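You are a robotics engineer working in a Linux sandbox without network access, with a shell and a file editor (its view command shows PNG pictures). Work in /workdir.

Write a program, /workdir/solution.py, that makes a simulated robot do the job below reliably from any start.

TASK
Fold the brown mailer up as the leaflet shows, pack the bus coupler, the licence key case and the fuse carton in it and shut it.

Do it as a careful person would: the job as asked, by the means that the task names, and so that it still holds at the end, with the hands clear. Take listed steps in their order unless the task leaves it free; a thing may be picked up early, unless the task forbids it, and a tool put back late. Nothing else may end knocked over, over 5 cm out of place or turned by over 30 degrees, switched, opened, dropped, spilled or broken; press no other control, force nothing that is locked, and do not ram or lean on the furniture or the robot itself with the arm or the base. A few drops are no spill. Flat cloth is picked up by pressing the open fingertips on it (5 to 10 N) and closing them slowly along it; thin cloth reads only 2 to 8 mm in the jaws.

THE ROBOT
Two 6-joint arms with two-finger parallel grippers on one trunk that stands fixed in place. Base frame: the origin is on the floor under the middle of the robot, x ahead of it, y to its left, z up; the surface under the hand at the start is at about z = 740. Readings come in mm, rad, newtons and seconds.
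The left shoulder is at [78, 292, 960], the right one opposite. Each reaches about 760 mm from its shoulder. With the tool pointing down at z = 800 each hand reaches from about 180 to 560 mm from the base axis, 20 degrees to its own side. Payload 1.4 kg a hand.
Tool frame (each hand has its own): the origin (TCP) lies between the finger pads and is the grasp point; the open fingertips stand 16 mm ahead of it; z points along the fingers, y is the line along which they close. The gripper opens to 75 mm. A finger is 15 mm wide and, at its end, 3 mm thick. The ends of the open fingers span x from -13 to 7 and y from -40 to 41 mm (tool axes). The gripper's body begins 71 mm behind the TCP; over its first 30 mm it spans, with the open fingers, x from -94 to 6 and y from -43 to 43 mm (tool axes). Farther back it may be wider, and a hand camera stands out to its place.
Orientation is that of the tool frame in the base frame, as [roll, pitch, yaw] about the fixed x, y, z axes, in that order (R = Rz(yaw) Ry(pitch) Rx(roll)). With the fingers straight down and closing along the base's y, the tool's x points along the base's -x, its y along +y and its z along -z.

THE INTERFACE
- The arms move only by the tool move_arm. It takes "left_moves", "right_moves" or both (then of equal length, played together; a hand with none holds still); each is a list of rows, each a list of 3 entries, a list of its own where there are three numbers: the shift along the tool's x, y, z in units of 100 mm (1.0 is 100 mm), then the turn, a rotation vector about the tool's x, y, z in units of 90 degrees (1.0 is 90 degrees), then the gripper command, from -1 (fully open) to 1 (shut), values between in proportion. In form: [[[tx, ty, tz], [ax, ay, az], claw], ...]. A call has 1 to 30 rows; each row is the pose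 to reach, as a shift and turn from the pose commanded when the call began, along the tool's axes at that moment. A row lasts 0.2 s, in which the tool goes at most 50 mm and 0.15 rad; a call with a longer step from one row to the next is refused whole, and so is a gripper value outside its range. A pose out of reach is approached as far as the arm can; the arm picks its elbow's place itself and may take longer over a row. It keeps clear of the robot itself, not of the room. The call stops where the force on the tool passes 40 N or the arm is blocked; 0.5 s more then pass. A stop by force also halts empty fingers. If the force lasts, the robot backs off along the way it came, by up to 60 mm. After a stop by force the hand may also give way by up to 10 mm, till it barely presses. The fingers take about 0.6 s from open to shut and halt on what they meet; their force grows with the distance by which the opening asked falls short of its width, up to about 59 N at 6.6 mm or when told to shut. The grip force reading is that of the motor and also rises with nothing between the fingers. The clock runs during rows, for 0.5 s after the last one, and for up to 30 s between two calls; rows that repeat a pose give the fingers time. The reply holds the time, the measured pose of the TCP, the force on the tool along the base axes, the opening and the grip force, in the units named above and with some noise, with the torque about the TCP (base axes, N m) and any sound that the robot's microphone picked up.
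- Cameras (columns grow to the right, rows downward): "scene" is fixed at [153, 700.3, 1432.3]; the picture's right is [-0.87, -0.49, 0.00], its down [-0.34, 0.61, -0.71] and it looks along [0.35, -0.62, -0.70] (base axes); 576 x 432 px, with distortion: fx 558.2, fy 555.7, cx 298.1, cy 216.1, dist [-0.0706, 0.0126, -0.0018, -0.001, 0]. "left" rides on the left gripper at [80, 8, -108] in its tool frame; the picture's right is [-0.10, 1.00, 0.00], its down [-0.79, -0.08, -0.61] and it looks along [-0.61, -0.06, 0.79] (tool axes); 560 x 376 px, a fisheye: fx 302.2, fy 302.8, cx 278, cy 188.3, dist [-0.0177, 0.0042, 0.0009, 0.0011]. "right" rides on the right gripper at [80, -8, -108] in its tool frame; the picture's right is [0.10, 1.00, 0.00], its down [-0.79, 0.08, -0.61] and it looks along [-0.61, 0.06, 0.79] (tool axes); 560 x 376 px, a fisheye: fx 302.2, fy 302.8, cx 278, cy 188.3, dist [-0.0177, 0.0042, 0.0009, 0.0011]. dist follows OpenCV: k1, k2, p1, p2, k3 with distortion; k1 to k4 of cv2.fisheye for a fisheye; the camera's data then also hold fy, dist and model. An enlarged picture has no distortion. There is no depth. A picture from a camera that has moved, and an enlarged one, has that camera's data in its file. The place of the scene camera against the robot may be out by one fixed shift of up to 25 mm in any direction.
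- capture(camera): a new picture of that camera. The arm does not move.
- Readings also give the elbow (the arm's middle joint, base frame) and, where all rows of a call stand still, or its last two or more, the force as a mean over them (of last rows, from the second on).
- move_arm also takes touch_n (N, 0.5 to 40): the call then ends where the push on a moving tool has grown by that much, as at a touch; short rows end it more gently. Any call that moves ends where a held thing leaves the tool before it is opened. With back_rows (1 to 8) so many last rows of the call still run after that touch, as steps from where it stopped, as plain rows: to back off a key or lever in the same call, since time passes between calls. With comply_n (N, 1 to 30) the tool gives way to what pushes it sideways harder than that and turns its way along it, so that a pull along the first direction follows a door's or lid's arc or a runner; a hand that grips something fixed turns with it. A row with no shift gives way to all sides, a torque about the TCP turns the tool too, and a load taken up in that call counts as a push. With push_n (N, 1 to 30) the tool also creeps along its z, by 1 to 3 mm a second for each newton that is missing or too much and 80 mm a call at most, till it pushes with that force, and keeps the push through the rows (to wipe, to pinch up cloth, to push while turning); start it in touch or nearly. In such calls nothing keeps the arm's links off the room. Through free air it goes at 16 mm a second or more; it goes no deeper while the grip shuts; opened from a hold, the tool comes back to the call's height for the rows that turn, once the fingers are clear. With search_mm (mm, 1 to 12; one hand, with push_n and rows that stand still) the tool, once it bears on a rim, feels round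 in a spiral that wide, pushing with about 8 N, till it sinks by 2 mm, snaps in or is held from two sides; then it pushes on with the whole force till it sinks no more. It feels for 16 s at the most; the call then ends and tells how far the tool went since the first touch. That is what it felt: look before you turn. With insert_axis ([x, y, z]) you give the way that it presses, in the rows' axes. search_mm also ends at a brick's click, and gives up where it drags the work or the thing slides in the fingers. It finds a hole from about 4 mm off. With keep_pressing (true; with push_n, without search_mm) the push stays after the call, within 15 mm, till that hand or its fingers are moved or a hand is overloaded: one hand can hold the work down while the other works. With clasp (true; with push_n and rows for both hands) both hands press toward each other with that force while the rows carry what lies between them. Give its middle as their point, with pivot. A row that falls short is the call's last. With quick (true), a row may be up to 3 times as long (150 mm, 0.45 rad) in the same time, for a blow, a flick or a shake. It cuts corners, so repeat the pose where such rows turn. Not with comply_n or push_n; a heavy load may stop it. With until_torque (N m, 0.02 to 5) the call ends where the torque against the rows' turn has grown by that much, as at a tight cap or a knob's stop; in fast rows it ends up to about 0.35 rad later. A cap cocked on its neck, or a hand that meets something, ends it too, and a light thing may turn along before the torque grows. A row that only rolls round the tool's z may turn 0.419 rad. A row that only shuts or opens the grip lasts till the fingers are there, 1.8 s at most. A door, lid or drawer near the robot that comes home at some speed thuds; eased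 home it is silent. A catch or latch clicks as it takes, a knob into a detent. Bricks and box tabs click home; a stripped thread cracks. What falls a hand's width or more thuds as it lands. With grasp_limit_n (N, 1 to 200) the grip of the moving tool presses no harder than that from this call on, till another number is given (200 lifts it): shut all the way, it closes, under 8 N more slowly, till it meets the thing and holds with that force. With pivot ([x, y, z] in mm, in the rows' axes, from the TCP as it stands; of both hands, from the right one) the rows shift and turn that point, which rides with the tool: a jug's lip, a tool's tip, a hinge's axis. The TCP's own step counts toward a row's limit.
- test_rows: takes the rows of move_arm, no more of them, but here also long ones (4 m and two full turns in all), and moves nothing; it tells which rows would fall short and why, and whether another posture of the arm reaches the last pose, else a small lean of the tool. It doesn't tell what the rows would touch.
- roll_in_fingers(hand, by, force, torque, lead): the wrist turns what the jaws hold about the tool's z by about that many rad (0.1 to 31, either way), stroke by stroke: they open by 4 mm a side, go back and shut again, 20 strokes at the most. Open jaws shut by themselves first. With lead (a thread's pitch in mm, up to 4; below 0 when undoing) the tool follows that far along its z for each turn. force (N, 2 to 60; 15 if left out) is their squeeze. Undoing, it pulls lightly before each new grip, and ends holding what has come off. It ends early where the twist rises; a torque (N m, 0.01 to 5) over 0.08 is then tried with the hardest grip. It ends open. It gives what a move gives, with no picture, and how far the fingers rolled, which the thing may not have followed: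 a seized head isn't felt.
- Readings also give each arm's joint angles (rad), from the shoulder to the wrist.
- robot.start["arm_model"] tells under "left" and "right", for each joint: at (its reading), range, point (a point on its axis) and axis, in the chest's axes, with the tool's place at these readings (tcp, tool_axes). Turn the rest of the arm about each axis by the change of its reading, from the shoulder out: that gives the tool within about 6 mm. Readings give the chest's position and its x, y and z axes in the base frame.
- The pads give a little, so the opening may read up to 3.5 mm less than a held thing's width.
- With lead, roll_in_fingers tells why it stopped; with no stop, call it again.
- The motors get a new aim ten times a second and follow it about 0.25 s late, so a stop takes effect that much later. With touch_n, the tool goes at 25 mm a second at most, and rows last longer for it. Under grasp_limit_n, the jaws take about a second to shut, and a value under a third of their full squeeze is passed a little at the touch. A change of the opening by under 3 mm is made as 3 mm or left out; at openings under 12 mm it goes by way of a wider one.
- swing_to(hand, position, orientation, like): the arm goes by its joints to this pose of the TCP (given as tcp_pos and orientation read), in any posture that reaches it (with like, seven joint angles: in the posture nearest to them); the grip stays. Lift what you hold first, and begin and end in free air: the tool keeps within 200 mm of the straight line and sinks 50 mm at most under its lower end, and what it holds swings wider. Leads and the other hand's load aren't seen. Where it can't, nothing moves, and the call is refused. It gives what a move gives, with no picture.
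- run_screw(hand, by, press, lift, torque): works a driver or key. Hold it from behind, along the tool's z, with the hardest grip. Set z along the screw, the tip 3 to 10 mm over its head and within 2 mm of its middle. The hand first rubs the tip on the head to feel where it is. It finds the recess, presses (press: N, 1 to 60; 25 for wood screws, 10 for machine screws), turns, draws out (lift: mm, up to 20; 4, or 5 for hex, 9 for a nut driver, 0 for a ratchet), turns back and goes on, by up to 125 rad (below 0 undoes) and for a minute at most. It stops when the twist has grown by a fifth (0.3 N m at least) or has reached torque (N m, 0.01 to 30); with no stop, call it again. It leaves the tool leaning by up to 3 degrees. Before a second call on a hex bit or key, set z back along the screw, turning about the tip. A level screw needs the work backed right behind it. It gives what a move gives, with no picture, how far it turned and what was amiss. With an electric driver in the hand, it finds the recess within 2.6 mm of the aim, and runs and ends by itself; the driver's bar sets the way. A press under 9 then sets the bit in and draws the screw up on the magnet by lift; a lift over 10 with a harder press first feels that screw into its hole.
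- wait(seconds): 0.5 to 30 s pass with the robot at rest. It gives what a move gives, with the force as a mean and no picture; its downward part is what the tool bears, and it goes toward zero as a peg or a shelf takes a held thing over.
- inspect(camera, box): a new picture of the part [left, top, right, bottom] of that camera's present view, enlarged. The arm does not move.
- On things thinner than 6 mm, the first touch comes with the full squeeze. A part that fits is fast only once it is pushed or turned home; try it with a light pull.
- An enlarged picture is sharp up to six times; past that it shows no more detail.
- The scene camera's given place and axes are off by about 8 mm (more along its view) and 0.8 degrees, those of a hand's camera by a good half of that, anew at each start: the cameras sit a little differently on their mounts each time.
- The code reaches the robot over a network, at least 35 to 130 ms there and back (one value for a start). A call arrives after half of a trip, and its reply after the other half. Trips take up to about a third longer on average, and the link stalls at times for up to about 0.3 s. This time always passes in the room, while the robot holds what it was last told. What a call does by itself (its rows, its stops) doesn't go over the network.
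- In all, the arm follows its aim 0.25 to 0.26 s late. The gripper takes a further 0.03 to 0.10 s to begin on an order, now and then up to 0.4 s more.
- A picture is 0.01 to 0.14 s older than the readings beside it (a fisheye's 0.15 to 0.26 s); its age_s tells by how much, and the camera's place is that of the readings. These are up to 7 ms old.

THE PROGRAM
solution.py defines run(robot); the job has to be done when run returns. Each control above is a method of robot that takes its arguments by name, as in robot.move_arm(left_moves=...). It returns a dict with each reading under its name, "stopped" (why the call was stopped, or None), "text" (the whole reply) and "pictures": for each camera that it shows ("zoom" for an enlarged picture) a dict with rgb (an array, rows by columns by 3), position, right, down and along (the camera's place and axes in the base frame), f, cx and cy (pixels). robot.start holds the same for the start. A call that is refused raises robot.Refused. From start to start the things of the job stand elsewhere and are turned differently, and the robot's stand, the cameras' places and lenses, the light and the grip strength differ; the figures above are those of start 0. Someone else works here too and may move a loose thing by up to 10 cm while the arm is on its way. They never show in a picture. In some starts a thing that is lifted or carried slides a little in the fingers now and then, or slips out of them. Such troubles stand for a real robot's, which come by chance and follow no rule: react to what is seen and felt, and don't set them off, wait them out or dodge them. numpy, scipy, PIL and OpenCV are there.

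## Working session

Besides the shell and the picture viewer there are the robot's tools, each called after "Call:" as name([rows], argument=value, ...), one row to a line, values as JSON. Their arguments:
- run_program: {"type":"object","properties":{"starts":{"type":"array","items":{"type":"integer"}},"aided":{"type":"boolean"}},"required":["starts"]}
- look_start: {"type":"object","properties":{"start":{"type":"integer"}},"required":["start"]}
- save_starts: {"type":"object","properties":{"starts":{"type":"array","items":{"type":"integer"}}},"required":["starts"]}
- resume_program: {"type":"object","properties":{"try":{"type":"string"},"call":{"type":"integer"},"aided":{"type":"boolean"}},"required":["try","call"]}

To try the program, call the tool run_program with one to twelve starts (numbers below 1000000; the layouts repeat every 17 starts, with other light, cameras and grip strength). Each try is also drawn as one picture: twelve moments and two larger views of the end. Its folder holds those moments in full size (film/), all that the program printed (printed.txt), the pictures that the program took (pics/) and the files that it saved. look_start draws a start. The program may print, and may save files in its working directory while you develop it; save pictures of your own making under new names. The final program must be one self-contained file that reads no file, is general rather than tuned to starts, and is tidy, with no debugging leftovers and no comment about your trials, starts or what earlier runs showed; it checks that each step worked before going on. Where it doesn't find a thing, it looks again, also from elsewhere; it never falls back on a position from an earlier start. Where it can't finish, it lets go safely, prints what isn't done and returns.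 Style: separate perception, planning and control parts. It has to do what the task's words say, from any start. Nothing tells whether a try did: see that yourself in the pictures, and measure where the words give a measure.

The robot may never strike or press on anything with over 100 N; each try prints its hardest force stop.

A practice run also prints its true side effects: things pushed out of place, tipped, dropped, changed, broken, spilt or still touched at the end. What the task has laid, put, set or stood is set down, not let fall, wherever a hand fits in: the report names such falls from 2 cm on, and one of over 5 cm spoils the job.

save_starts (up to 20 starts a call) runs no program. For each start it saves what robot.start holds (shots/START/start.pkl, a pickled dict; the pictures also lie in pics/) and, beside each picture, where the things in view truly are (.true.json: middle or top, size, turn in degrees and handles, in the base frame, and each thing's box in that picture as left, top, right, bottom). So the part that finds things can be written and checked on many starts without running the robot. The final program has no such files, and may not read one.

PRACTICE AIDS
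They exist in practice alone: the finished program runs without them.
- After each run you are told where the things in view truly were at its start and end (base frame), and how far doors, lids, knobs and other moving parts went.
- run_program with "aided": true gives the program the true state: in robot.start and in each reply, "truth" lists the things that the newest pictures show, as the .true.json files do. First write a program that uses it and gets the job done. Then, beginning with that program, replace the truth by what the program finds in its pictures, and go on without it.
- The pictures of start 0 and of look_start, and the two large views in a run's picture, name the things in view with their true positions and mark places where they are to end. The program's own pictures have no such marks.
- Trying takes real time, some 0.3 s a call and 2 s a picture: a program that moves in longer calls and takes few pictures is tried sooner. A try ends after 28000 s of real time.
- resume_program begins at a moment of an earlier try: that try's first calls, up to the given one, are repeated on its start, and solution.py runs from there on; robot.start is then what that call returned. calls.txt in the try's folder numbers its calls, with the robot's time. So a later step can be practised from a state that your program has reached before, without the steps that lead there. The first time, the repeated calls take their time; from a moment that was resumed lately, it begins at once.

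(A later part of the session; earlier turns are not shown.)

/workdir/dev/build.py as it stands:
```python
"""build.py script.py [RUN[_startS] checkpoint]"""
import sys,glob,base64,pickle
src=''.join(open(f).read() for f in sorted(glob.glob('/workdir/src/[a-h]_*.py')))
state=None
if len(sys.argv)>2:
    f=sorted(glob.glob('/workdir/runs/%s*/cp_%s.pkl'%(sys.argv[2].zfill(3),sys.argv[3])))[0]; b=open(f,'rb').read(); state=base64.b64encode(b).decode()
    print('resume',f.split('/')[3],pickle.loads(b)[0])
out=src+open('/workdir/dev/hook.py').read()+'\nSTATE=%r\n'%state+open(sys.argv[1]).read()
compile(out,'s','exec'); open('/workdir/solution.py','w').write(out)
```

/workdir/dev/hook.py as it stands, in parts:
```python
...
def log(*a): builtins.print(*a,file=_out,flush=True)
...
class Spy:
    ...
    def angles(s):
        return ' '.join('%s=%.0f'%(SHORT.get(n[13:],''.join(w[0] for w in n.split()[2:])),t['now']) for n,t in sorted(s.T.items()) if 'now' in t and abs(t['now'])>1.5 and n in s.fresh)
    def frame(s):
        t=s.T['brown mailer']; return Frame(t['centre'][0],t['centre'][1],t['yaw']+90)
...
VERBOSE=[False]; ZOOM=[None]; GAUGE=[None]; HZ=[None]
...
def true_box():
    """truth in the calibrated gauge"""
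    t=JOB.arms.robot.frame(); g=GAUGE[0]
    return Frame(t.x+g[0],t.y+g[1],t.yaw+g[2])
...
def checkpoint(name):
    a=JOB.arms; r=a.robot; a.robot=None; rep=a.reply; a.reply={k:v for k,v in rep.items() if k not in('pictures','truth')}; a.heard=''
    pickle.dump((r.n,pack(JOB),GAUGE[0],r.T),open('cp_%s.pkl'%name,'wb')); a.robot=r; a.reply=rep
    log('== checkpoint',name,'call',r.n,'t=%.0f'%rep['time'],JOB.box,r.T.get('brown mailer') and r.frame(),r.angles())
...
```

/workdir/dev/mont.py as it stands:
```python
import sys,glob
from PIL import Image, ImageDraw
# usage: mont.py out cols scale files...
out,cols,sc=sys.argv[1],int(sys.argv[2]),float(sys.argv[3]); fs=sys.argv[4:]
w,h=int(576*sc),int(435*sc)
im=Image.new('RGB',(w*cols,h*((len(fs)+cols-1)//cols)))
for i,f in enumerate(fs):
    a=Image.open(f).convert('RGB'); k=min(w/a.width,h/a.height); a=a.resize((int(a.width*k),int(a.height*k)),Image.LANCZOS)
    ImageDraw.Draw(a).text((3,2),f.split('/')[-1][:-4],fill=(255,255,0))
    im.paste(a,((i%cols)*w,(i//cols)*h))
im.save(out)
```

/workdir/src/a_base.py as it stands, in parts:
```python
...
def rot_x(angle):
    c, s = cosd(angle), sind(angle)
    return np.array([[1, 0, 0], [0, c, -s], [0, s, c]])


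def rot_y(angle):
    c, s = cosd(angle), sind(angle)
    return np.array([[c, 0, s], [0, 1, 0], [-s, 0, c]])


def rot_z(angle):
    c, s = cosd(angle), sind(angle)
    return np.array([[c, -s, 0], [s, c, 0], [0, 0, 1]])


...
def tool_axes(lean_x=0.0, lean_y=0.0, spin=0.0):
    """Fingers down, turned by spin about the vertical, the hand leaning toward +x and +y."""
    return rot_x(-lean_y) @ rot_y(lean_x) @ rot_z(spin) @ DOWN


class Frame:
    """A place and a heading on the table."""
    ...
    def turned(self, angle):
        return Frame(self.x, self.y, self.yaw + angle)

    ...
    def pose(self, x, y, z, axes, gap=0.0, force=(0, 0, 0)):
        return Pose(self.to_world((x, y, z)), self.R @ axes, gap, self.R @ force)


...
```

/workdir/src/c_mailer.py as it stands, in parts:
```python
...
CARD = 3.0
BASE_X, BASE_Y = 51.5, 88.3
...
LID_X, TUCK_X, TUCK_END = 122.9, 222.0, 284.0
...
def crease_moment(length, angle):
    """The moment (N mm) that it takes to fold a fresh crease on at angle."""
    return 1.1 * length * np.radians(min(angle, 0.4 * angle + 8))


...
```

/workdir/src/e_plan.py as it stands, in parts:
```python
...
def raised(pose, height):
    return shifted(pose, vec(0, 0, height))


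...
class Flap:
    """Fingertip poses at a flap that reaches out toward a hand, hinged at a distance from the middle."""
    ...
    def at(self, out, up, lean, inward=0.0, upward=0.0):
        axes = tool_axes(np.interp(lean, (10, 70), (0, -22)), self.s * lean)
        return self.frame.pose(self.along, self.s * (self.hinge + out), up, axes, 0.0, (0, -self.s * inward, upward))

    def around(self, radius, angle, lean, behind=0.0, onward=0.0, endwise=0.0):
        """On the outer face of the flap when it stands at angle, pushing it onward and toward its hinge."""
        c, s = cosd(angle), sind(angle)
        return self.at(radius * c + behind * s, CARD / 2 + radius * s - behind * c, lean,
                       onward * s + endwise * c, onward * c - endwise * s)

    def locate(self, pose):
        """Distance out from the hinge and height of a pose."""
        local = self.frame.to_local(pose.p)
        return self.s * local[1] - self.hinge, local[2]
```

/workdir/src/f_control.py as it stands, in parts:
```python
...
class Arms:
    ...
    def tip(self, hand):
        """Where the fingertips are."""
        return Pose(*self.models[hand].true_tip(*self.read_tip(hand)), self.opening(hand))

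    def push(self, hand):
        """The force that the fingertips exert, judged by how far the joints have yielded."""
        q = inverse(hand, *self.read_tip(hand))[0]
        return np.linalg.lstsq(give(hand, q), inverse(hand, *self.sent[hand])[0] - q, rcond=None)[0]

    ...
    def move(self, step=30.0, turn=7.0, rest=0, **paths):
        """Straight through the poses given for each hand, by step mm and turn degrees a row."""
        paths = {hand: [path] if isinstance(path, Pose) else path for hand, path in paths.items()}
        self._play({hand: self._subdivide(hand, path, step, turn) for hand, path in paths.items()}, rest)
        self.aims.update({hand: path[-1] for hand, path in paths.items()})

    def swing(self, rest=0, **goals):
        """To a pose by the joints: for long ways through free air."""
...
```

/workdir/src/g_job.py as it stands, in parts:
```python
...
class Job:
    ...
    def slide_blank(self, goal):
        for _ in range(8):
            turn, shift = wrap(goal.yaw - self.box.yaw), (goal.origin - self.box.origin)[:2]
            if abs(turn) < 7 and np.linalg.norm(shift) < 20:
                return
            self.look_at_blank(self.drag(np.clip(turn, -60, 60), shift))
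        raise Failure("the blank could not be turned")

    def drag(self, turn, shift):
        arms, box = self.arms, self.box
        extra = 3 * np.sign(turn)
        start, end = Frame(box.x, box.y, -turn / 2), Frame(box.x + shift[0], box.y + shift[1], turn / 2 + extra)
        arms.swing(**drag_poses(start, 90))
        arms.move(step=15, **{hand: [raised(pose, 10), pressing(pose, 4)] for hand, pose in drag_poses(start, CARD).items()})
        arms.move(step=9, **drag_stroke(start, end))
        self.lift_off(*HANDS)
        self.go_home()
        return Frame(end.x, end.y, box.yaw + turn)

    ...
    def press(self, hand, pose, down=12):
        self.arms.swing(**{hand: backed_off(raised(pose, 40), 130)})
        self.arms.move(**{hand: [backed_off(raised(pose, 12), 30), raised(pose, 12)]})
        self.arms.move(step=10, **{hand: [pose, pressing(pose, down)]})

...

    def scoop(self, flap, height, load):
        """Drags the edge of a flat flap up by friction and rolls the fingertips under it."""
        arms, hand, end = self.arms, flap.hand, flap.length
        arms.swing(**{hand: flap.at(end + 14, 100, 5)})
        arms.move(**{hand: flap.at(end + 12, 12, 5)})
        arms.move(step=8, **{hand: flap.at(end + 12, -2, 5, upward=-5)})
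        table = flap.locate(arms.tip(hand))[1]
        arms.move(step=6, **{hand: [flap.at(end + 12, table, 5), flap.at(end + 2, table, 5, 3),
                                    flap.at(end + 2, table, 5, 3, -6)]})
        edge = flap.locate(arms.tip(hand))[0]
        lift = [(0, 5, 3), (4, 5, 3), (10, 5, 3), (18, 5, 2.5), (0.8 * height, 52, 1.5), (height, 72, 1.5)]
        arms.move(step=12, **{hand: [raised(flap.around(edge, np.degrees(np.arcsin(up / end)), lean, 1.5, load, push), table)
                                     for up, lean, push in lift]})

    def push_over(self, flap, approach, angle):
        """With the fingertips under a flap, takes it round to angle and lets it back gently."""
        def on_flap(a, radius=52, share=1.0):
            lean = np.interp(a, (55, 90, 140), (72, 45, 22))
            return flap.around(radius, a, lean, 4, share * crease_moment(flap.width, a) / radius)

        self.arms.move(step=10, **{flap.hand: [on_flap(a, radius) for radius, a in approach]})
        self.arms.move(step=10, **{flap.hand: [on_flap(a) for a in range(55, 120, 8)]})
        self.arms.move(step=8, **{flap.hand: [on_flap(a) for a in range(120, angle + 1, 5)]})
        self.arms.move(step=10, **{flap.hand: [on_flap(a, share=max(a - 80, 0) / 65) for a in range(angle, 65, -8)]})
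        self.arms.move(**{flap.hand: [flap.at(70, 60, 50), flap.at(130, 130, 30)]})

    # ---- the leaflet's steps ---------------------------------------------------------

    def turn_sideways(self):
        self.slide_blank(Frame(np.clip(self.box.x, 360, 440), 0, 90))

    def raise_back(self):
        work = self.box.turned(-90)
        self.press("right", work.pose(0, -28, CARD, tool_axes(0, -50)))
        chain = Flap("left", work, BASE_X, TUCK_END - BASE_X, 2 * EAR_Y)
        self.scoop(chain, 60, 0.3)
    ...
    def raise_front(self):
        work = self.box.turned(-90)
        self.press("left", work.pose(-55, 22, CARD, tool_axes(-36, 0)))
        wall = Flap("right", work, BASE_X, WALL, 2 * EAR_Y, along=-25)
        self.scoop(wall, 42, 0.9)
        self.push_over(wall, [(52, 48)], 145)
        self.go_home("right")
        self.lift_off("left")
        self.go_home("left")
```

View /workdir/tmp/m.png

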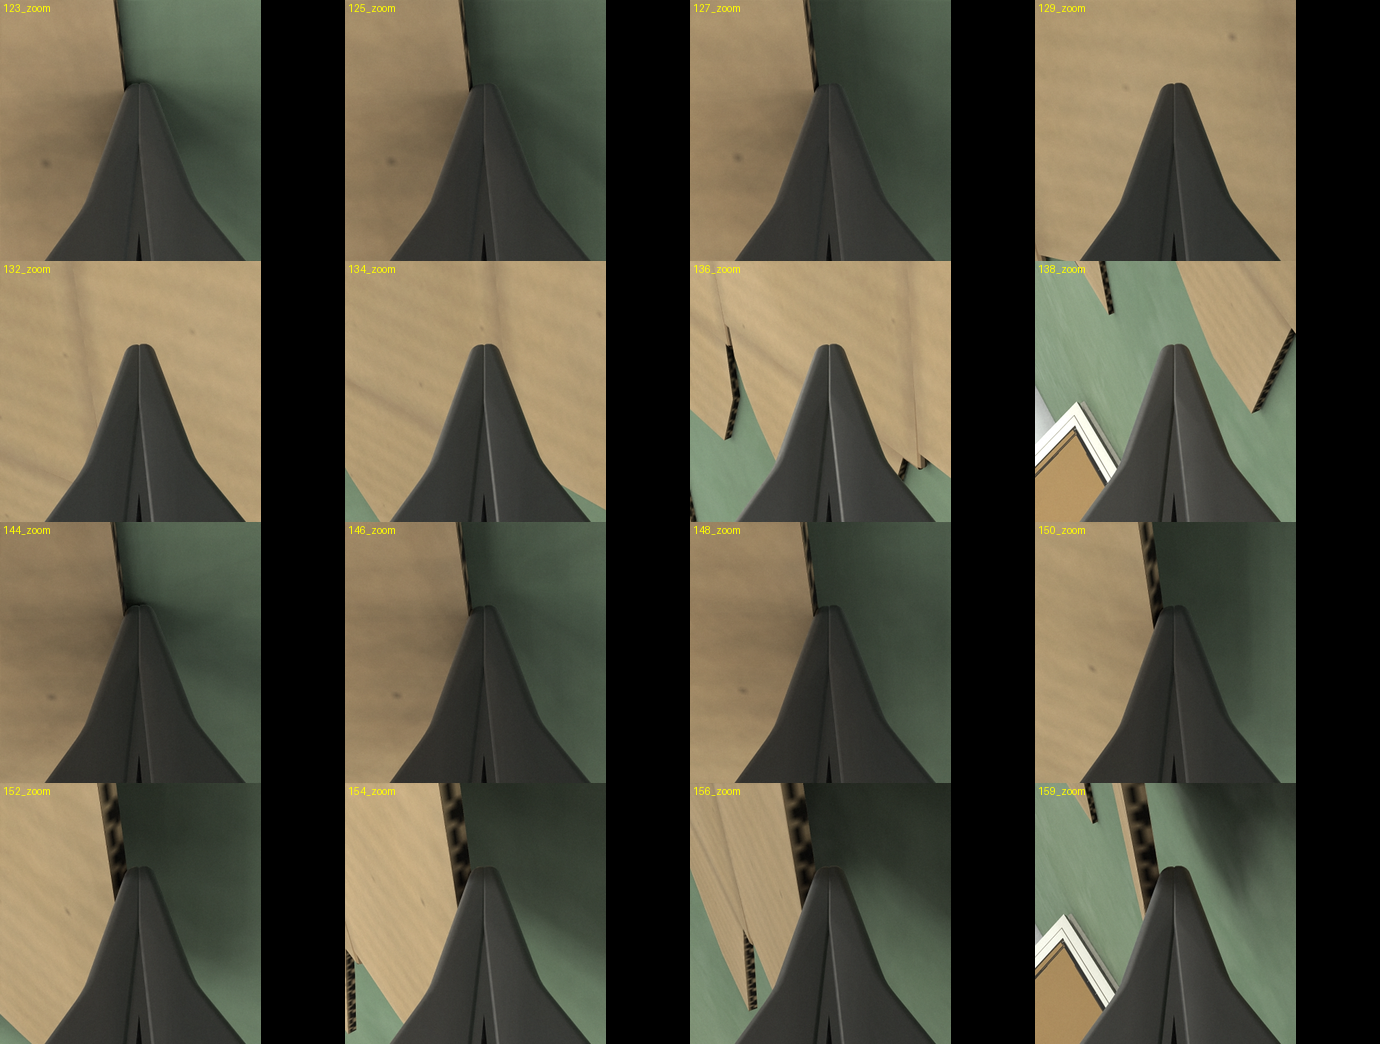

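```bash
cd /workdir/dev; python3 - <<'E'
s=open('../src/e_plan.py').read()
s=s.replace("axes = tool_axes(np.interp(lean, (10, 70), (0, -22)), self.s * lean)","axes = tool_axes(np.interp(lean, (50, 70), (-16, -22)), self.s * lean)")
open('../src/e_plan.py','w').write(s)
E
cat > s3.py <<'E'
def script(job,spy):
    arms=job.arms
    work = job.box.turned(-90)
    job.press("right", work.pose(0, -28, CARD, tool_axes(0, -50)))
    class F2(Flap):
        def at(s,out,up,lean,inward=0,upward=0):
            p=Flap.at(s,out,up,lean,inward,upward); return p._replace(R=p.R@rot_y(s.dx)@rot_z(s.ds)@rot_x(s.dy))
    for dx,ds,dy in [(0,0,0),(5,0,0),(-5,0,0),(0,6,0),(0,-6,0),(0,0,5),(0,0,-5),(0,12,0),(0,-12,0),(0,0,0)]:
        flap = F2("left", work, BASE_X, TUCK_END - BASE_X,170); flap.dx,flap.ds,flap.dy=dx,ds,dy
        job.scoop(flap,56,0.3); a=spy.angles(); F=work.R.T@arms.push('left')
        arms.move(step=10,left=flap.at(flap.length-25,50,72))
        log(dx,ds,dy,a,F,'|',spy.angles(),work.R.T@arms.push('left'))
        arms.move(left=[flap.at(flap.length-10,30,55),flap.at(flap.length+25,30,55)])
E
python3 build.py s3.py 30 side
```

```text
resume 030_start4 88
```

Call:
resume_program(try="030_start4", call=88, aided=true)

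```text
start 4: the program ran to its end; ended at 324 s after 73 calls; force stops 0; side effects: parcel box is still touched; picture: runs/032_start4/film.png
truly, at the start (base frame, mm): brown mailer middle [416.0, 20.0, 741.0], turned -101.0 degrees; bus coupler middle [386.0, -275.0, 748.0], turned 7.0 degrees; brown mailer inside top [420.0, 19.0, 743.0], turned -101.0 degrees; licence key case middle [608.0, -228.0, 748.0], turned -155.0 degrees; fuse carton middle [596.0, 397.0, 748.0], turned 22.0 degrees; brown mailer right front ear middle [311.0, -70.0, 741.0], turned to -0.0 degrees (shut 90.0, open 0.0); brown mailer right wall top middle [385.0, -140.0, 741.0], turned to -0.0 degrees (shut 90.0, open 0.0); brown mailer right inner wall middle [378.0, -177.0, 741.0], turned to -0.0 degrees (shut 90.0, open 0.0); brown mailer right outer wall middle [392.0, -102.0, 741.0], turned to -0.0 degrees (shut 90.0, open 0.0); brown mailer left front ear middle [353.0, 142.0, 741.0], turned to -0.0 degrees (shut 90.0, open 0.0); brown mailer front wall middle [331.0, 36.0, 741.0], turned to 0.0 degrees (shut 90.0, open 0.0); brown mailer right back ear middle [479.0, -102.0, 741.0], turned to 0.0 degrees (shut 90.0, open 0.0); brown mailer left outer wall middle [440.0, 141.0, 741.0], turned to -0.0 degrees (shut 90.0, open 0.0); brown mailer left wall top middle [447.0, 180.0, 741.0], turned to -0.0 degrees (shut 90.0, open 0.0); brown mailer back wall middle [502.0, 3.0, 741.0], turned to -0.0 degrees (shut 90.0, open 0.0); brown mailer left inner wall middle [454.0, 217.0, 741.0], turned to -0.0 degrees (shut 90.0, open 0.0)
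truly, at the end (base frame, mm): brown mailer middle [406.0, -1.0, 741.0], turned -5.0 degrees; bus coupler middle [386.0, -275.0, 748.0], turned 7.0 degrees; brown mailer inside top [406.0, 3.0, 743.0], turned -5.0 degrees; licence key case middle [608.0, -228.0, 748.0], turned -155.0 degrees; fuse carton middle [596.0, 397.0, 748.0], turned 22.0 degrees; brown mailer front wall middle [398.0, -87.0, 742.0], turned to 0.0 degrees (shut 90.0, open 0.0); brown mailer tuck flap middle [428.0, 252.0, 742.0], turned to 1.0 degrees (shut 90.0, open 0.0); brown mailer right front ear middle [505.0, -95.0, 742.0], turned to 0.0 degrees (shut 90.0, open 0.0); brown mailer left front ear middle [291.0, -76.0, 742.0], turned to 0.1 degrees (shut 90.0, open 0.0); brown mailer back wall middle [414.0, 86.0, 742.0], turned to 0.1 degrees (shut 90.0, open 0.0); brown mailer right outer wall middle [529.0, -12.0, 741.0], turned to 0.0 degrees (shut 90.0, open 0.0); brown mailer left outer wall middle [282.0, 10.0, 742.0], turned to 0.0 degrees (shut 90.0, open 0.0); brown mailer lid middle [421.0, 171.0, 742.0], turned to -0.2 degrees (shut 90.0, open 0.0); brown mailer right back ear middle [521.0, 75.0, 742.0], turned to 0.1 degrees (shut 90.0, open 0.0); brown mailer right wall top middle [568.0, -15.0, 742.0], turned to 0.0 degrees (shut 90.0, open 0.0); brown mailer left back ear middle [306.0, 94.0, 742.0], turned to 0.1 degrees (shut 90.0, open 0.0)
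truly, parts that move: brown mailer right front ear turns from 90 (shut) to 0 (open) degrees: -0 at the start, -0 to 0.1 on the way, 0 at the end; brown mailer right wall top turns from 90 (shut) to 0 (open) degrees: -0 at the start, -0 to 0.1 on the way, 0 at the end; brown mailer right inner wall turns from 90 (shut) to 0 (open) degrees: -0 at the start, -0 to -0 on the way, -0 at the end; brown mailer right outer wall turns from 90 (shut) to 0 (open) degrees: -0 at the start, -0 to -0 on the way, 0 at the end; brown mailer left front ear turns from 90 (shut) to 0 (open) degrees: -0 at the start, -0 to 0.1 on the way, 0.1 at the end; brown mailer front wall turns from 90 (shut) to 0 (open) degrees: 0 at the start, 0 to 0.1 on the way, 0 at the end; brown mailer right back ear turns from 90 (shut) to 0 (open) degrees: 0 at the start, 0 to 0.1 on the way, 0.1 at the end; brown mailer left outer wall turns from 90 (shut) to 0 (open) degrees: -0 at the start, -0 to -0 on the way, 0 at the end
```

```bash
cd /workdir; cat runs/032_*/out.txt
```

```text
0 0 0  [0.  0.3 0.1] |  [-1.7  0.9  0.9]
5 0 0 B=8 L=7 T=3 [ 0.2 -0.8  0.6] | B=8 L=7 T=3 [ 0.4 -0.9  0.5]
-5 0 0  [ 0.8  0.2 -0.1] |  [-2.   0.8  0.2]
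0 6 0  [-1.1  0.1  0.5] |  [-0.2  0.2  0.4]
0 -6 0 B=8 L=7 T=3 [-0.4 -0.8  0.8] | B=8 L=7 T=3 [ 0.5 -1.5  0.5]
0 0 5  [-0.3  0.1  0.5] |  [ 1.  -0.4 -0.2]
0 0 -5 B=8 L=7 T=2 [-0.3 -1.2  0.9] | B=8 L=7 T=3 [-1.  -0.6  1. ]
0 12 0  [ 0.3 -0.4 -0.2] |  [ 0.3 -0.1  0.2]
0 -12 0  [-0.5  0.3  0.4] |  [ 1.  -0.3  0.1]
0 0 0 B=8 L=7 T=2 [ 0.8 -1.4  0.3] | B=8 L=7 T=3 [ 1.9 -1.9  0.1]
```

```bash
cd /workdir/dev; cat > s3.py <<'E'
def script(job,spy):
    arms=job.arms
    work = job.box.turned(-90)
    job.press("right", work.pose(0, -28, CARD, tool_axes(0, -50)),15)
    flap = Flap("left", work, BASE_X, TUCK_END - BASE_X,170); hand='left'; end=flap.length
    arms.swing(**{hand: flap.at(end + 14, 60, 5)})
    def trial(push,turn,along):
        flap.along=along
        arms.move(**{hand: flap.at(end + 12, 12, 5)})
        arms.move(step=8, **{hand: flap.at(end + 12, -2, 5, upward=-5)})
        table = flap.locate(arms.tip(hand))[1]
        arms.move(step=6, **{hand: [flap.at(end + 12, table, 5), flap.at(end + 2, table, 5, push),flap.at(end + 2, table, 5, push, -6)]})
        edge = flap.locate(arms.tip(hand))[0]
        P=lambda up,lean: raised(flap.around(edge, np.degrees(np.arcsin(up / end)), lean, 1.5, .3, push), table)
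        out=[]
        for path in ([P(0,5),P(4,5),P(10,5),P(26,5)],[P(38,28)],[P(48,52)],[P(56,72)]):
            arms.move(step=12,turn=turn,**{hand:path}); out.append('%s(%.1f)'%(spy.angles()[:3] or '---',(work.R.T@arms.push(hand))[1]))
        log(push,turn,along,*out,'%.0f'%(flap.locate(arms.tip(hand))[0]-edge))
        arms.move(turn=8.4,**{hand:[flap.at(end+22,40,55)]})
    for push,turn in [(3,3),(4,3),(4,7),(3,7)]:
        for along in (-20,0,10,25): trial(push,turn,along)
E
python3 build.py s3.py 30 side
```

```text
resume 030_start4 88
```

Call:
resume_program(try="030_start4", call=88, aided=true)

```text
start 4: the program ran to its end; ended at 428 s after 132 calls; force stops 0; side effects: parcel box is still touched; picture: runs/033_start4/film.png
truly, at the start (base frame, mm): brown mailer middle [416.0, 20.0, 741.0], turned -101.0 degrees; bus coupler middle [386.0, -275.0, 748.0], turned 7.0 degrees; brown mailer inside top [420.0, 19.0, 743.0], turned -101.0 degrees; licence key case middle [608.0, -228.0, 748.0], turned -155.0 degrees; fuse carton middle [596.0, 397.0, 748.0], turned 22.0 degrees; brown mailer right front ear middle [311.0, -70.0, 741.0], turned to -0.0 degrees (shut 90.0, open 0.0); brown mailer right wall top middle [385.0, -140.0, 741.0], turned to -0.0 degrees (shut 90.0, open 0.0); brown mailer right inner wall middle [378.0, -177.0, 741.0], turned to -0.0 degrees (shut 90.0, open 0.0); brown mailer right outer wall middle [392.0, -102.0, 741.0], turned to -0.0 degrees (shut 90.0, open 0.0); brown mailer left front ear middle [353.0, 142.0, 741.0], turned to -0.0 degrees (shut 90.0, open 0.0); brown mailer front wall middle [331.0, 36.0, 741.0], turned to 0.0 degrees (shut 90.0, open 0.0); brown mailer right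 back ear middle [479.0, -102.0, 741.0], turned to 0.0 degrees (shut 90.0, open 0.0); brown mailer left outer wall middle [440.0, 141.0, 741.0], turned to -0.0 degrees (shut 90.0, open 0.0); brown mailer left wall top middle [447.0, 180.0, 741.0], turned to -0.0 degrees (shut 90.0, open 0.0); brown mailer back wall middle [502.0, 3.0, 741.0], turned to -0.0 degrees (shut 90.0, open 0.0); brown mailer left inner wall middle [454.0, 217.0, 741.0], turned to -0.0 degrees (shut 90.0, open 0.0)
truly, at the end (base frame, mm): brown mailer middle [406.0, -2.0, 741.0], turned -5.0 degrees; bus coupler middle [386.0, -275.0, 748.0], turned 7.0 degrees; brown mailer inside top [406.0, 2.0, 743.0], turned -5.0 degrees; licence key case middle [608.0, -228.0, 748.0], turned -155.0 degrees; fuse carton middle [596.0, 397.0, 748.0], turned 22.0 degrees; brown mailer front wall middle [398.0, -89.0, 742.0], turned to 0.1 degrees (shut 90.0, open 0.0); brown mailer tuck flap middle [430.0, 251.0, 742.0], turned to 0.8 degrees (shut 90.0, open 0.0); brown mailer right front ear middle [505.0, -98.0, 742.0], turned to 0.0 degrees (shut 90.0, open 0.0); brown mailer left front ear middle [291.0, -77.0, 742.0], turned to 0.1 degrees (shut 90.0, open 0.0); brown mailer back wall middle [414.0, 85.0, 742.0], turned to 0.2 degrees (shut 90.0, open 0.0); brown mailer right outer wall middle [529.0, -14.0, 742.0], turned to 0.0 degrees (shut 90.0, open 0.0); brown mailer left outer wall middle [282.0, 9.0, 742.0], turned to 0.0 degrees (shut 90.0, open 0.0); brown mailer lid middle [422.0, 169.0, 742.0], turned to -0.3 degrees (shut 90.0, open 0.0); brown mailer right back ear middle [521.0, 73.0, 742.0], turned to 0.1 degrees (shut 90.0, open 0.0); brown mailer right wall top middle [568.0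, -18.0, 742.0], turned to 0.0 degrees (shut 90.0, open 0.0); brown mailer left back ear middle [307.0, 93.0, 742.0], turned to 0.1 degrees (shut 90.0, open 0.0)
truly, parts that move: brown mailer right front ear turns from 90 (shut) to 0 (open) degrees: -0 at the start, -0 to 0.1 on the way, 0 at the end; brown mailer right wall top turns from 90 (shut) to 0 (open) degrees: -0 at the start, -0 to 0.1 on the way, 0 at the end; brown mailer right inner wall turns from 90 (shut) to 0 (open) degrees: -0 at the start, -0 to -0 on the way, -0 at the end; brown mailer right outer wall turns from 90 (shut) to 0 (open) degrees: -0 at the start, -0 to -0 on the way, 0 at the end; brown mailer left front ear turns from 90 (shut) to 0 (open) degrees: -0 at the start, -0 to 0.1 on the way, 0.1 at the end; brown mailer front wall turns from 90 (shut) to 0 (open) degrees: 0 at the start, 0 to 0.1 on the way, 0.1 at the end; brown mailer right back ear turns from 90 (shut) to 0 (open) degrees: 0 at the start, 0 to 0.1 on the way, 0.1 at the end; brown mailer left outer wall turns from 90 (shut) to 0 (open) degrees: -0 at the start, -0 to -0 on the way, 0 at the end
```

```bash
cd /workdir; cat runs/033_*/out.txt
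```

```text
3 3 -20 B=3(-2.9) B=5(-3.3) ---(-0.6) ---(0.0) -14
3 3 0 B=3(-2.9) B=6(-3.2) B=7(-2.6) B=8(-1.2) -11
3 3 10 B=3(-2.9) B=6(-3.1) B=7(-2.4) B=8(-1.2) -11
3 3 25 B=3(-2.8) B=6(-3.0) B=7(-2.6) B=8(-0.8) -12
4 3 -20 B=3(-3.9) B=5(-4.4) B=7(-4.1) B=8(-1.0) -14
4 3 0 B=3(-3.9) B=5(-4.1) B=7(-3.5) B=9(-0.6) -14
4 3 10 B=3(-3.7) B=5(-4.1) B=7(-3.6) B=9(-0.5) -15
4 3 25 B=3(-3.9) B=5(-4.4) B=7(-3.6) B=8(-0.9) -15
4 7 -20 B=3(-3.6) B=5(-4.2) ---(-0.6) ---(0.3) -17
4 7 0 B=4(-3.9) B=6(-4.3) B=7(-3.3) B=8(-0.7) -14
4 7 10 B=3(-3.8) B=5(-4.3) ---(-0.6) ---(0.2) -17
4 7 25 B=3(-3.6) B=5(-4.1) B=7(-3.7) B=8(-1.1) -14
3 7 -20 B=3(-2.8) B=6(-3.3) B=7(-2.5) B=8(-1.6) -10
3 7 0 B=3(-3.1) B=5(-3.3) ---(-0.3) ---(-0.1) -14
3 7 10 B=3(-2.7) B=6(-3.0) B=7(-2.8) B=8(-0.6) -12
3 7 25 B=3(-2.6) B=6(-3.2) B=7(-2.5) B=8(-1.5) -10
```

```bash
cd /workdir/dev; cat > s3.py <<'E'
def script(job,spy):
    arms=job.arms
    work = job.box.turned(-90)
    job.press("right", work.pose(0, -28, CARD, tool_axes(0, -50)),15)
    flap = Flap("left", work, BASE_X, TUCK_END - BASE_X,170); hand='left'; end=flap.length
    arms.swing(**{hand: flap.at(end + 14, 60, 5)})
    def trial(push,lx,sp,along,zoom=False):
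        flap.along=along
        A=lambda p,lx,lean,sp: p._replace(R=work.R@tool_axes(lx,lean,sp))
        arms.move(**{hand: A(flap.at(end + 12, 12, 5),lx,3,sp)})
        arms.move(step=8, **{hand: A(flap.at(end + 12, -2, 5, upward=-5),lx,3,sp)})
        table = flap.locate(arms.tip(hand))[1]
        arms.move(step=6, **{hand: [A(p,lx,3,sp) for p in [flap.at(end + 12, table, 5), flap.at(end + 2, table, 5, push),flap.at(end + 2, table, 5, push, -6)]]})
        edge = flap.locate(arms.tip(hand))[0]
        P=lambda up,lean,lx,sp: A(raised(flap.around(edge, np.degrees(np.arcsin(up / end)), lean, 1.5, .3, push), table),lx,lean,sp)
        out=[]
        if zoom: HZ[0]=('left',24)
        for path in ([P(z,3,lx,sp) for z in (0,4,10,20)],[P(30,3,-28,sp)],[P(38,28,-28,sp/2)],[P(48,52,-25,0)],[P(56,72,-22,0)]):
            arms.move(step=12,turn=6,**{hand:path}); out.append('%s(%.1f)'%(spy.angles()[:3] or '---',(work.R.T@arms.push(hand))[1]))
        HZ[0]=None
        log(push,lx,sp,along,'table %.1f'%table,*out,'%.0f'%(flap.locate(arms.tip(hand))[0]-edge))
        arms.move(turn=8.4,**{hand:[flap.at(end+22,40,55)]})
    for lx,sp in [(8,-10),(3,-16)]:
        for along in (-20,0,10,25,-10,5): trial(3.2,lx,sp,along,along==-20)
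E
python3 build.py s3.py 30 side
```

```text
resume 030_start4 88
```

Call:
resume_program(try="030_start4", call=88, aided=true)

```text
start 4: the program ran to its end; ended at 375 s after 122 calls; force stops 0; side effects: parcel box is still touched; picture: runs/034_start4/film.png
truly, at the start (base frame, mm): brown mailer middle [416.0, 20.0, 741.0], turned -101.0 degrees; bus coupler middle [386.0, -275.0, 748.0], turned 7.0 degrees; brown mailer inside top [420.0, 19.0, 743.0], turned -101.0 degrees; licence key case middle [608.0, -228.0, 748.0], turned -155.0 degrees; fuse carton middle [596.0, 397.0, 748.0], turned 22.0 degrees; brown mailer right front ear middle [311.0, -70.0, 741.0], turned to -0.0 degrees (shut 90.0, open 0.0); brown mailer right wall top middle [385.0, -140.0, 741.0], turned to -0.0 degrees (shut 90.0, open 0.0); brown mailer right inner wall middle [378.0, -177.0, 741.0], turned to -0.0 degrees (shut 90.0, open 0.0); brown mailer right outer wall middle [392.0, -102.0, 741.0], turned to -0.0 degrees (shut 90.0, open 0.0); brown mailer left front ear middle [353.0, 142.0, 741.0], turned to -0.0 degrees (shut 90.0, open 0.0); brown mailer front wall middle [331.0, 36.0, 741.0], turned to 0.0 degrees (shut 90.0, open 0.0); brown mailer right back ear middle [479.0, -102.0, 741.0], turned to 0.0 degrees (shut 90.0, open 0.0); brown mailer left outer wall middle [440.0, 141.0, 741.0], turned to -0.0 degrees (shut 90.0, open 0.0); brown mailer left wall top middle [447.0, 180.0, 741.0], turned to -0.0 degrees (shut 90.0, open 0.0); brown mailer back wall middle [502.0, 3.0, 741.0], turned to -0.0 degrees (shut 90.0, open 0.0); brown mailer left inner wall middle [454.0, 217.0, 741.0], turned to -0.0 degrees (shut 90.0, open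 0.0)
truly, at the end (base frame, mm): brown mailer middle [405.0, -1.0, 741.0], turned -5.0 degrees; bus coupler middle [386.0, -275.0, 748.0], turned 7.0 degrees; brown mailer inside top [406.0, 3.0, 743.0], turned -5.0 degrees; licence key case middle [608.0, -228.0, 748.0], turned -155.0 degrees; fuse carton middle [596.0, 397.0, 748.0], turned 22.0 degrees; brown mailer front wall middle [398.0, -88.0, 742.0], turned to 0.1 degrees (shut 90.0, open 0.0); brown mailer tuck flap middle [426.0, 252.0, 742.0], turned to 1.1 degrees (shut 90.0, open 0.0); brown mailer right front ear middle [506.0, -95.0, 742.0], turned to 0.0 degrees (shut 90.0, open 0.0); brown mailer left front ear middle [291.0, -78.0, 742.0], turned to 0.1 degrees (shut 90.0, open 0.0); brown mailer back wall middle [412.0, 86.0, 742.0], turned to 0.1 degrees (shut 90.0, open 0.0); brown mailer right outer wall middle [529.0, -11.0, 741.0], turned to 0.0 degrees (shut 90.0, open 0.0); brown mailer left outer wall middle [282.0, 9.0, 742.0], turned to 0.0 degrees (shut 90.0, open 0.0); brown mailer lid middle [419.0, 171.0, 742.0], turned to -0.2 degrees (shut 90.0, open 0.0); brown mailer right back ear middle [519.0, 75.0, 742.0], turned to 0.1 degrees (shut 90.0, open 0.0); brown mailer right wall top middle [568.0, -14.0, 742.0], turned to 0.0 degrees (shut 90.0, open 0.0); brown mailer left back ear middle [305.0, 93.0, 742.0], turned to 0.1 degrees (shut 90.0, open 0.0)
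truly, parts that move: brown mailer right front ear turns from 90 (shut) to 0 (open) degrees: -0 at the start, -0 to 0.1 on the way, 0 at the end; brown mailer right wall top turns from 90 (shut) to 0 (open) degrees: -0 at the start, -0 to 0.1 on the way, 0 at the end; brown mailer right inner wall turns from 90 (shut) to 0 (open) degrees: -0 at the start, -0 to -0 on the way, -0 at the end; brown mailer right outer wall turns from 90 (shut) to 0 (open) degrees: -0 at the start, -0 to -0 on the way, 0 at the end; brown mailer left front ear turns from 90 (shut) to 0 (open) degrees: -0 at the start, -0 to 0.1 on the way, 0.1 at the end; brown mailer front wall turns from 90 (shut) to 0 (open) degrees: 0 at the start, 0 to 0.1 on the way, 0.1 at the end; brown mailer right back ear turns from 90 (shut) to 0 (open) degrees: 0 at the start, 0 to 0.1 on the way, 0.1 at the end; brown mailer left outer wall turns from 90 (shut) to 0 (open) degrees: -0 at the start, -0 to -0 on the way, 0 at the end
```

```bash
cd /workdir; cat runs/034_*/out.txt; python3 dev/mont.py tmp/m.png 5 0.5 runs/034_*/pics/*zoom.png
```

```text
3.2 8 -10 -20 table -0.6 B=2(-3.1) B=5(-3.2) B=6(-2.6) B=8(-1.7) B=8(-0.6) -12
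3.2 8 -10 0 table -1.0 B=2(-3.2) B=5(-2.9) B=7(-2.7) B=8(-1.1) B=8(-0.2) -14
3.2 8 -10 10 table -0.5 B=2(-2.9) B=5(-2.9) B=6(-2.7) B=8(-0.9) B=9(0.2) -15
3.2 8 -10 25 table -0.8 B=2(-3.2) B=5(-3.2) B=6(-2.7) B=8(-1.5) B=8(-0.7) -13
3.2 8 -10 -10 table -0.7 B=2(-3.3) B=5(-2.7) B=7(-2.2) B=8(-1.2) B=9(-0.1) -14
3.2 8 -10 5 table -1.1 B=2(-2.9) B=5(-3.2) B=6(-2.7) B=8(-1.4) B=8(0.1) -14
3.2 3 -16 -20 table -1.7 B=2(-2.9) B=5(-3.1) B=6(-2.3) B=8(-0.6) B=8(0.0) -13
3.2 3 -16 0 table -1.8 B=2(-3.3) B=4(-3.3) B=6(-2.8) B=8(-0.8) B=9(0.0) -14
3.2 3 -16 10 table -1.7 B=2(-2.9) B=4(-3.3) B=6(-2.3) B=8(-1.1) B=9(0.4) -15
3.2 3 -16 25 table -1.7 B=2(-3.0) B=4(-3.1) ---(0.1) ---(-0.3) ---(0.6) -17
3.2 3 -16 -10 table -1.6 B=3(-3.0) ---(-0.2) ---(0.1) ---(0.1) ---(0.1) -15
3.2 3 -16 5 table -1.6 B=2(-3.0) B=5(-3.2) ---(-0.4) ---(1.0) ---(0.3) -16
```

```bash
cd /workdir/dev
python3 - <<'E'
s=open('../src/e_plan.py').read()
s=s.replace('''    def locate(self, pose):''','''    def cornered(self, pose, lean, tilt, spin):
        """The pose with the fingertips tilted and spun, so that one of their corners leads."""
        return pose._replace(R=self.frame.R @ tool_axes(tilt, self.s * lean, self.s * spin))

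    def locate(self, pose):''')
s=s.replace("axes = tool_axes(np.interp(lean, (50, 70), (-16, -22)), self.s * lean)","axes = tool_axes(np.interp(lean, (45, 70), (-10, -22)), self.s * lean)")
open('../src/e_plan.py','w').write(s)
s=open('../src/g_job.py').read()
a=s.index('    def scoop(self'); b=s.index('    # ---- the leaflet')
s=s[:a]+'''    def scoop(self, flap, height, load):
        """Drags the edge of a flat flap up by friction and rolls the fingertips under it.

        The far corner of the fingertips lifts; tilting then brings their near corner below the card.
        """
        arms, hand, end = self.arms, flap.hand, flap.length

        def beside(out, up, inward=0.0, upward=0.0):
            return flap.cornered(flap.at(end + out, up, 3, inward, upward), 3, 10, -10)

        arms.swing(**{hand: flap.at(end + 14, 100, 5)})
        arms.move(**{hand: beside(12, 12)})
        arms.move(step=8, **{hand: beside(12, -1, upward=-5)})
        table = flap.locate(arms.tip(hand))[1]
        arms.move(step=6, **{hand: [beside(12, table), beside(2, table, 3.2), beside(2, table, 3.2, -6)]})
        edge = flap.locate(arms.tip(hand))[0]
        lift = [(0, 3, 10, -10), (0.07, 3, 10, -10), (0.2, 3, 10, -10), (0.33, 3, 10, -10), (0.5, 3, -26, -10),
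                (0.65, 28, -26, -5), (0.85, 52, -24, 0), (1, 70, -22, 0)]
        path = [flap.cornered(flap.around(edge, np.degrees(np.arcsin(share * height / end)), 0, 1.5, load, 3.2), *axes)
                for share, *axes in lift]
        arms.move(step=12, turn=6, **{hand: [raised(pose, table) for pose in path]})

    def push_over(self, flap, approach, angle):
        """With the fingertips under a flap, takes it round to angle and lets it back gently."""
        def on_flap(a, radius=52, share=1.0):
            lean = np.interp(a, (55, 100), (70, 45))
            return flap.around(radius, a, lean, 4, share * crease_moment(flap.width, a) / radius)

        self.arms.move(step=10, **{flap.hand: [on_flap(a, radius) for radius, a in approach]})
        self.arms.move(step=10, **{flap.hand: [on_flap(a) for a in range(55, 120, 8)]})
        self.arms.move(step=8, **{flap.hand: [on_flap(a) for a in range(120, angle + 1, 5)]})
        self.arms.move(step=10, **{flap.hand: [on_flap(a, share=max(a - 80, 0) / 65) for a in range(angle, 65, -8)]})
        self.arms.move(**{flap.hand: [flap.at(70, 60, 50), flap.at(130, 130, 30)]})

'''+s[b:]
s=s.replace('work.pose(-55, 22, CARD, tool_axes(-36, 0))','work.pose(-55, 20, CARD, tool_axes(-8, 0))').replace("along=-25","along=25")
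s=s.replace("extra = 3 * np.sign(turn)\n        start, end = Frame(box.x, box.y, -turn / 2), Frame(box.x + shift[0], box.y + shift[1], turn / 2 + extra)",
"stroke = 1.38 * turn + 5 * np.sign(turn)\n        start, end = Frame(box.x, box.y, -stroke / 2), Frame(box.x + shift[0], box.y + shift[1], stroke / 2)")
s=s.replace("np.clip(turn, -60, 60)","np.clip(turn, -52, 52)")
open('../src/g_job.py','w').write(s)
E
cat > s2.py <<'E'
def script(job,spy):
    VERBOSE[0]=True; arms=job.arms
    ZOOM[0]=((60,0,80),200,100)
    job.raise_back(); checkpoint('back'); job.box=true_box()
    job.raise_front(); checkpoint('front')
E
python3 build.py s2.py 30 side
```

```text
resume 030_start4 88
```

Call:
resume_program(try="030_start4", call=88, aided=true)

```text
start 4: the program ran to its end; ended at 255 s after 58 calls; force stops 0; side effects: none; picture: runs/035_start4/film.png
truly, at the start (base frame, mm): brown mailer middle [416.0, 20.0, 741.0], turned -101.0 degrees; bus coupler middle [386.0, -275.0, 748.0], turned 7.0 degrees; brown mailer inside top [420.0, 19.0, 743.0], turned -101.0 degrees; licence key case middle [608.0, -228.0, 748.0], turned -155.0 degrees; fuse carton middle [596.0, 397.0, 748.0], turned 22.0 degrees; brown mailer right front ear middle [311.0, -70.0, 741.0], turned to -0.0 degrees (shut 90.0, open 0.0); brown mailer right wall top middle [385.0, -140.0, 741.0], turned to -0.0 degrees (shut 90.0, open 0.0); brown mailer right inner wall middle [378.0, -177.0, 741.0], turned to -0.0 degrees (shut 90.0, open 0.0); brown mailer right outer wall middle [392.0, -102.0, 741.0], turned to -0.0 degrees (shut 90.0, open 0.0); brown mailer left front ear middle [353.0, 142.0, 741.0], turned to -0.0 degrees (shut 90.0, open 0.0); brown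 mailer front wall middle [331.0, 36.0, 741.0], turned to 0.0 degrees (shut 90.0, open 0.0); brown mailer right back ear middle [479.0, -102.0, 741.0], turned to 0.0 degrees (shut 90.0, open 0.0); brown mailer left outer wall middle [440.0, 141.0, 741.0], turned to -0.0 degrees (shut 90.0, open 0.0); brown mailer left wall top middle [447.0, 180.0, 741.0], turned to -0.0 degrees (shut 90.0, open 0.0); brown mailer back wall middle [502.0, 3.0, 741.0], turned to -0.0 degrees (shut 90.0, open 0.0); brown mailer left inner wall middle [454.0, 217.0, 741.0], turned to -0.0 degrees (shut 90.0, open 0.0)
truly, at the end (base frame, mm): brown mailer middle [409.0, -10.0, 741.0], turned -6.0 degrees; bus coupler middle [386.0, -275.0, 748.0], turned 7.0 degrees; brown mailer inside top [409.0, -6.0, 743.0], turned -6.0 degrees; licence key case middle [608.0, -228.0, 748.0], turned -155.0 degrees; fuse carton middle [596.0, 397.0, 748.0], turned 22.0 degrees; brown mailer tuck flap middle [425.0, 147.0, 914.0], turned to -0.1 degrees (shut 90.0, open 0.0); brown mailer left lid wing middle [318.0, 116.0, 843.0], turned to 0.1 degrees (shut 90.0, open 0.0); earplugs middle [352.0, -510.0, 762.0], turned -90.0 degrees; brown mailer lid middle [421.0, 106.0, 844.0], turned to 2.9 degrees (shut 90.0, open 0.0); brown mailer left back ear middle [309.0, 71.0, 770.0], turned to 0.0 degrees (shut 90.0, open 0.0); brown mailer left front ear middle [293.0, -84.0, 742.0], turned to 0.4 degrees (shut 90.0, open 0.0); brown mailer front wall middle [400.0, -96.0, 742.0], turned to 1.1 degrees (shut 90.0, open 0.0); brown mailer back wall middle [416.0, 61.0, 771.0], turned to 56.6 degrees (shut 90.0, open 0.0); folded blue t-shirt middle [546.0, -462.0, 771.0], turned -89.0 degrees; brown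 mailer right lid wing middle [523.0, 95.0, 843.0], turned to 0.1 degrees (shut 90.0, open 0.0); folded blue t-shirt middle [548.0, -458.0, 750.0], turned -91.0 degrees
truly, parts that move: brown mailer right front ear turns from 90 (shut) to 0 (open) degrees: -0 at the start, -0 to 0.1 on the way, 0.1 at the end; brown mailer right wall top turns from 90 (shut) to 0 (open) degrees: -0 at the start, -0.1 to 0.1 on the way, -0.1 at the end; brown mailer right inner wall turns from 90 (shut) to 0 (open) degrees: -0 at the start, -0 to -0 on the way, -0 at the end; brown mailer right outer wall turns from 90 (shut) to 0 (open) degrees: -0 at the start, -0 to 0.2 on the way, 0 at the end; brown mailer left front ear turns from 90 (shut) to 0 (open) degrees: -0 at the start, -0 to 0.4 on the way, 0.4 at the end; brown mailer front wall turns from 90 (shut) to 0 (open) degrees: 0 at the start, 0 to 1.1 on the way, 1.1 at the end; brown mailer right back ear turns from 90 (shut) to 0 (open) degrees: 0 at the start, 0 to 0.1 on the way, 0 at the end; brown mailer left outer wall turns from 90 (shut) to 0 (open) degrees: -0 at the start, -0 to 0.6 on the way, 0 at the end
```

```bash
cd /workdir; grep -v ' 23[3-7]\] d' runs/035_*/out.txt; python3 dev/mont.py tmp/m.png 5 0.5 runs/035_*/pics/*zoom.png
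```

```text
89 r [-128    0  127] d[-1  0  1] F[ 0.7  0.2 -0. ] |  | [ 1 -4  2] 1
90 r [-26   0  17] d[2 0 2] F[-0.3 -0.1 -0. ] |  | [ 1 -4  2] 1
93 r [-29   1   1] d[-1  1 -2] F[  1.1  -0.5 -11.4] |  | [ 1 -4  1] 1
95 l [297   4 100] d[-1  4  0] F[-0.1  0.1  0.4] |  | [ 1 -4  1] 1
97 l [295   1  11] d[-1  1 -1] F[0.3 0.3 0.7] |  | [ 1 -4  1] 1
99 l [295  -2   0] d[-1 -2  1] F[-0.   0.3 -5.2] |  | [ 1 -4  1] 1
101 l [288  -2  -1] d[ 2 -2  0] F[-3.6  0.1 -6. ] |  | [ 1 -4  1] 1
103 l [273   2  58] d[-7  2 -2] F[-0.1  1.5  1.3] | B=10 L=8 T=3 | [ 1 -4  1] 1
105 l [120  -4  67] d[ 5 -4  2] F[-4.1 -1.   0.5] | B=39 L=10 | [-8 -6  1] -0
107 l [29 -1 49] d[-1 -1  0] F[-2.3  0.2 -1.5] | B=107 L=3 | [-8 -6  1] -0
109 l [13  2 33] d[ 2  2 -1] F[-3.6 -0.4 -3.5] | B=133 L=3 | [-8 -6  1] -0
111 l [69 -2 52] d[-1 -2  2] F[0.3 0.2 0.5] | B=66 L=3 | [-8 -6  1] -0
113 l [182   1 126] d[ 0  1 -4] F[0.8 0.1 1.3] | B=63 L=3 | [-8 -6  1] -0
115 r [-36   2  10] d[-2  2 -1] F[ 0.6 -0.3 -0.6] | B=63 L=3 | [-8 -6  1] -0
117 r [-112    3  102] d[-3  3 -4] F[ 0.2 -0.5  0.3] | B=63 L=3 | [-8 -6  1] -0
== checkpoint back call 118 t=214 (402.1, -0.4, 84.4 deg) (407.0, -9.0, 84.0 deg) B=63 L=3
119 l [ 18  72 174] d[-2 -1  2] F[-0.2 -0.4 -1.1] | B=62 L=4 | [-2 -6  1] 1
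120 l [18 55 18] d[-2  0  3] F[-0.  -0.2 -1.3] | B=62 L=4 | [-2 -6  1] 1
122 l [19 56  3] d[-1  1  0] F[ -0.2   0.1 -11.8] | B=62 L=4 | [-2 -6  1] 1
124 r [-138  -27  101] d[-2 -2  1] F[ 0.4 -0.3 -1. ] | B=62 L=4 | [-2 -6  1] 1
125 r [-135  -26   13] d[-1 -1  1] F[ 0.3  0.1 -0.7] | B=62 L=4 | [-2 -6  1] 1
127 r [-134  -28   -1] d[ 0 -3  0] F[ 0.4  0.2 -5.3] | B=62 L=4 | [-2 -6  1] 1
129 r [-125  -28    0] d[-2 -3  0] F[ 3.7  0.3 -6.1] | B=62 L=4 | [-1 -6  1] 1
131 r [-105  -20   44] d[6 5 0] F[-1.6  0.2  1.1] | B=62 L=4 | [ 0 -6  1] 1
133 r [-86 -24  45] d[4 1 8] F[ 0.4 -0.1 -0.1] | B=62 L=4 | [ 0 -6  1] 1
135 r [-25 -22  49] d[5 3 1] F[ 0.9 -0.2 -0.4] | B=62 L=4 | [ 0 -6  1] 1
137 r [-14 -18  25] d[-3  7 -9] F[ 0.6  0.1 -0.7] | B=62 L=4 | [ 0 -6  1] 1
139 r [-70 -26  50] d[ 0 -1  0] F[ 0.  -0.2  0.2] | B=62 L=4 | [ 0 -6  1] 1
141 r [-183  -24  128] d[-1  1 -2] F[-0.4  0.1  0.3] | B=62 L=4 | [ 0 -6  1] 1
143 l [19 57  9] d[ 0  1 -4] F[-0.  -0.3  1.3] | B=62 L=4 | [ 0 -6  1] 1
145 l [ 20  72 140] d[ 1  2 -2] F[ 0.1 -0.2  0.7] | B=62 L=4 | [ 0 -6  1] 1
== checkpoint front call 146 t=255 (403.1, -9.4, 83.4 deg) (409.0, -10.0, 84.0 deg) B=57 L=3
```

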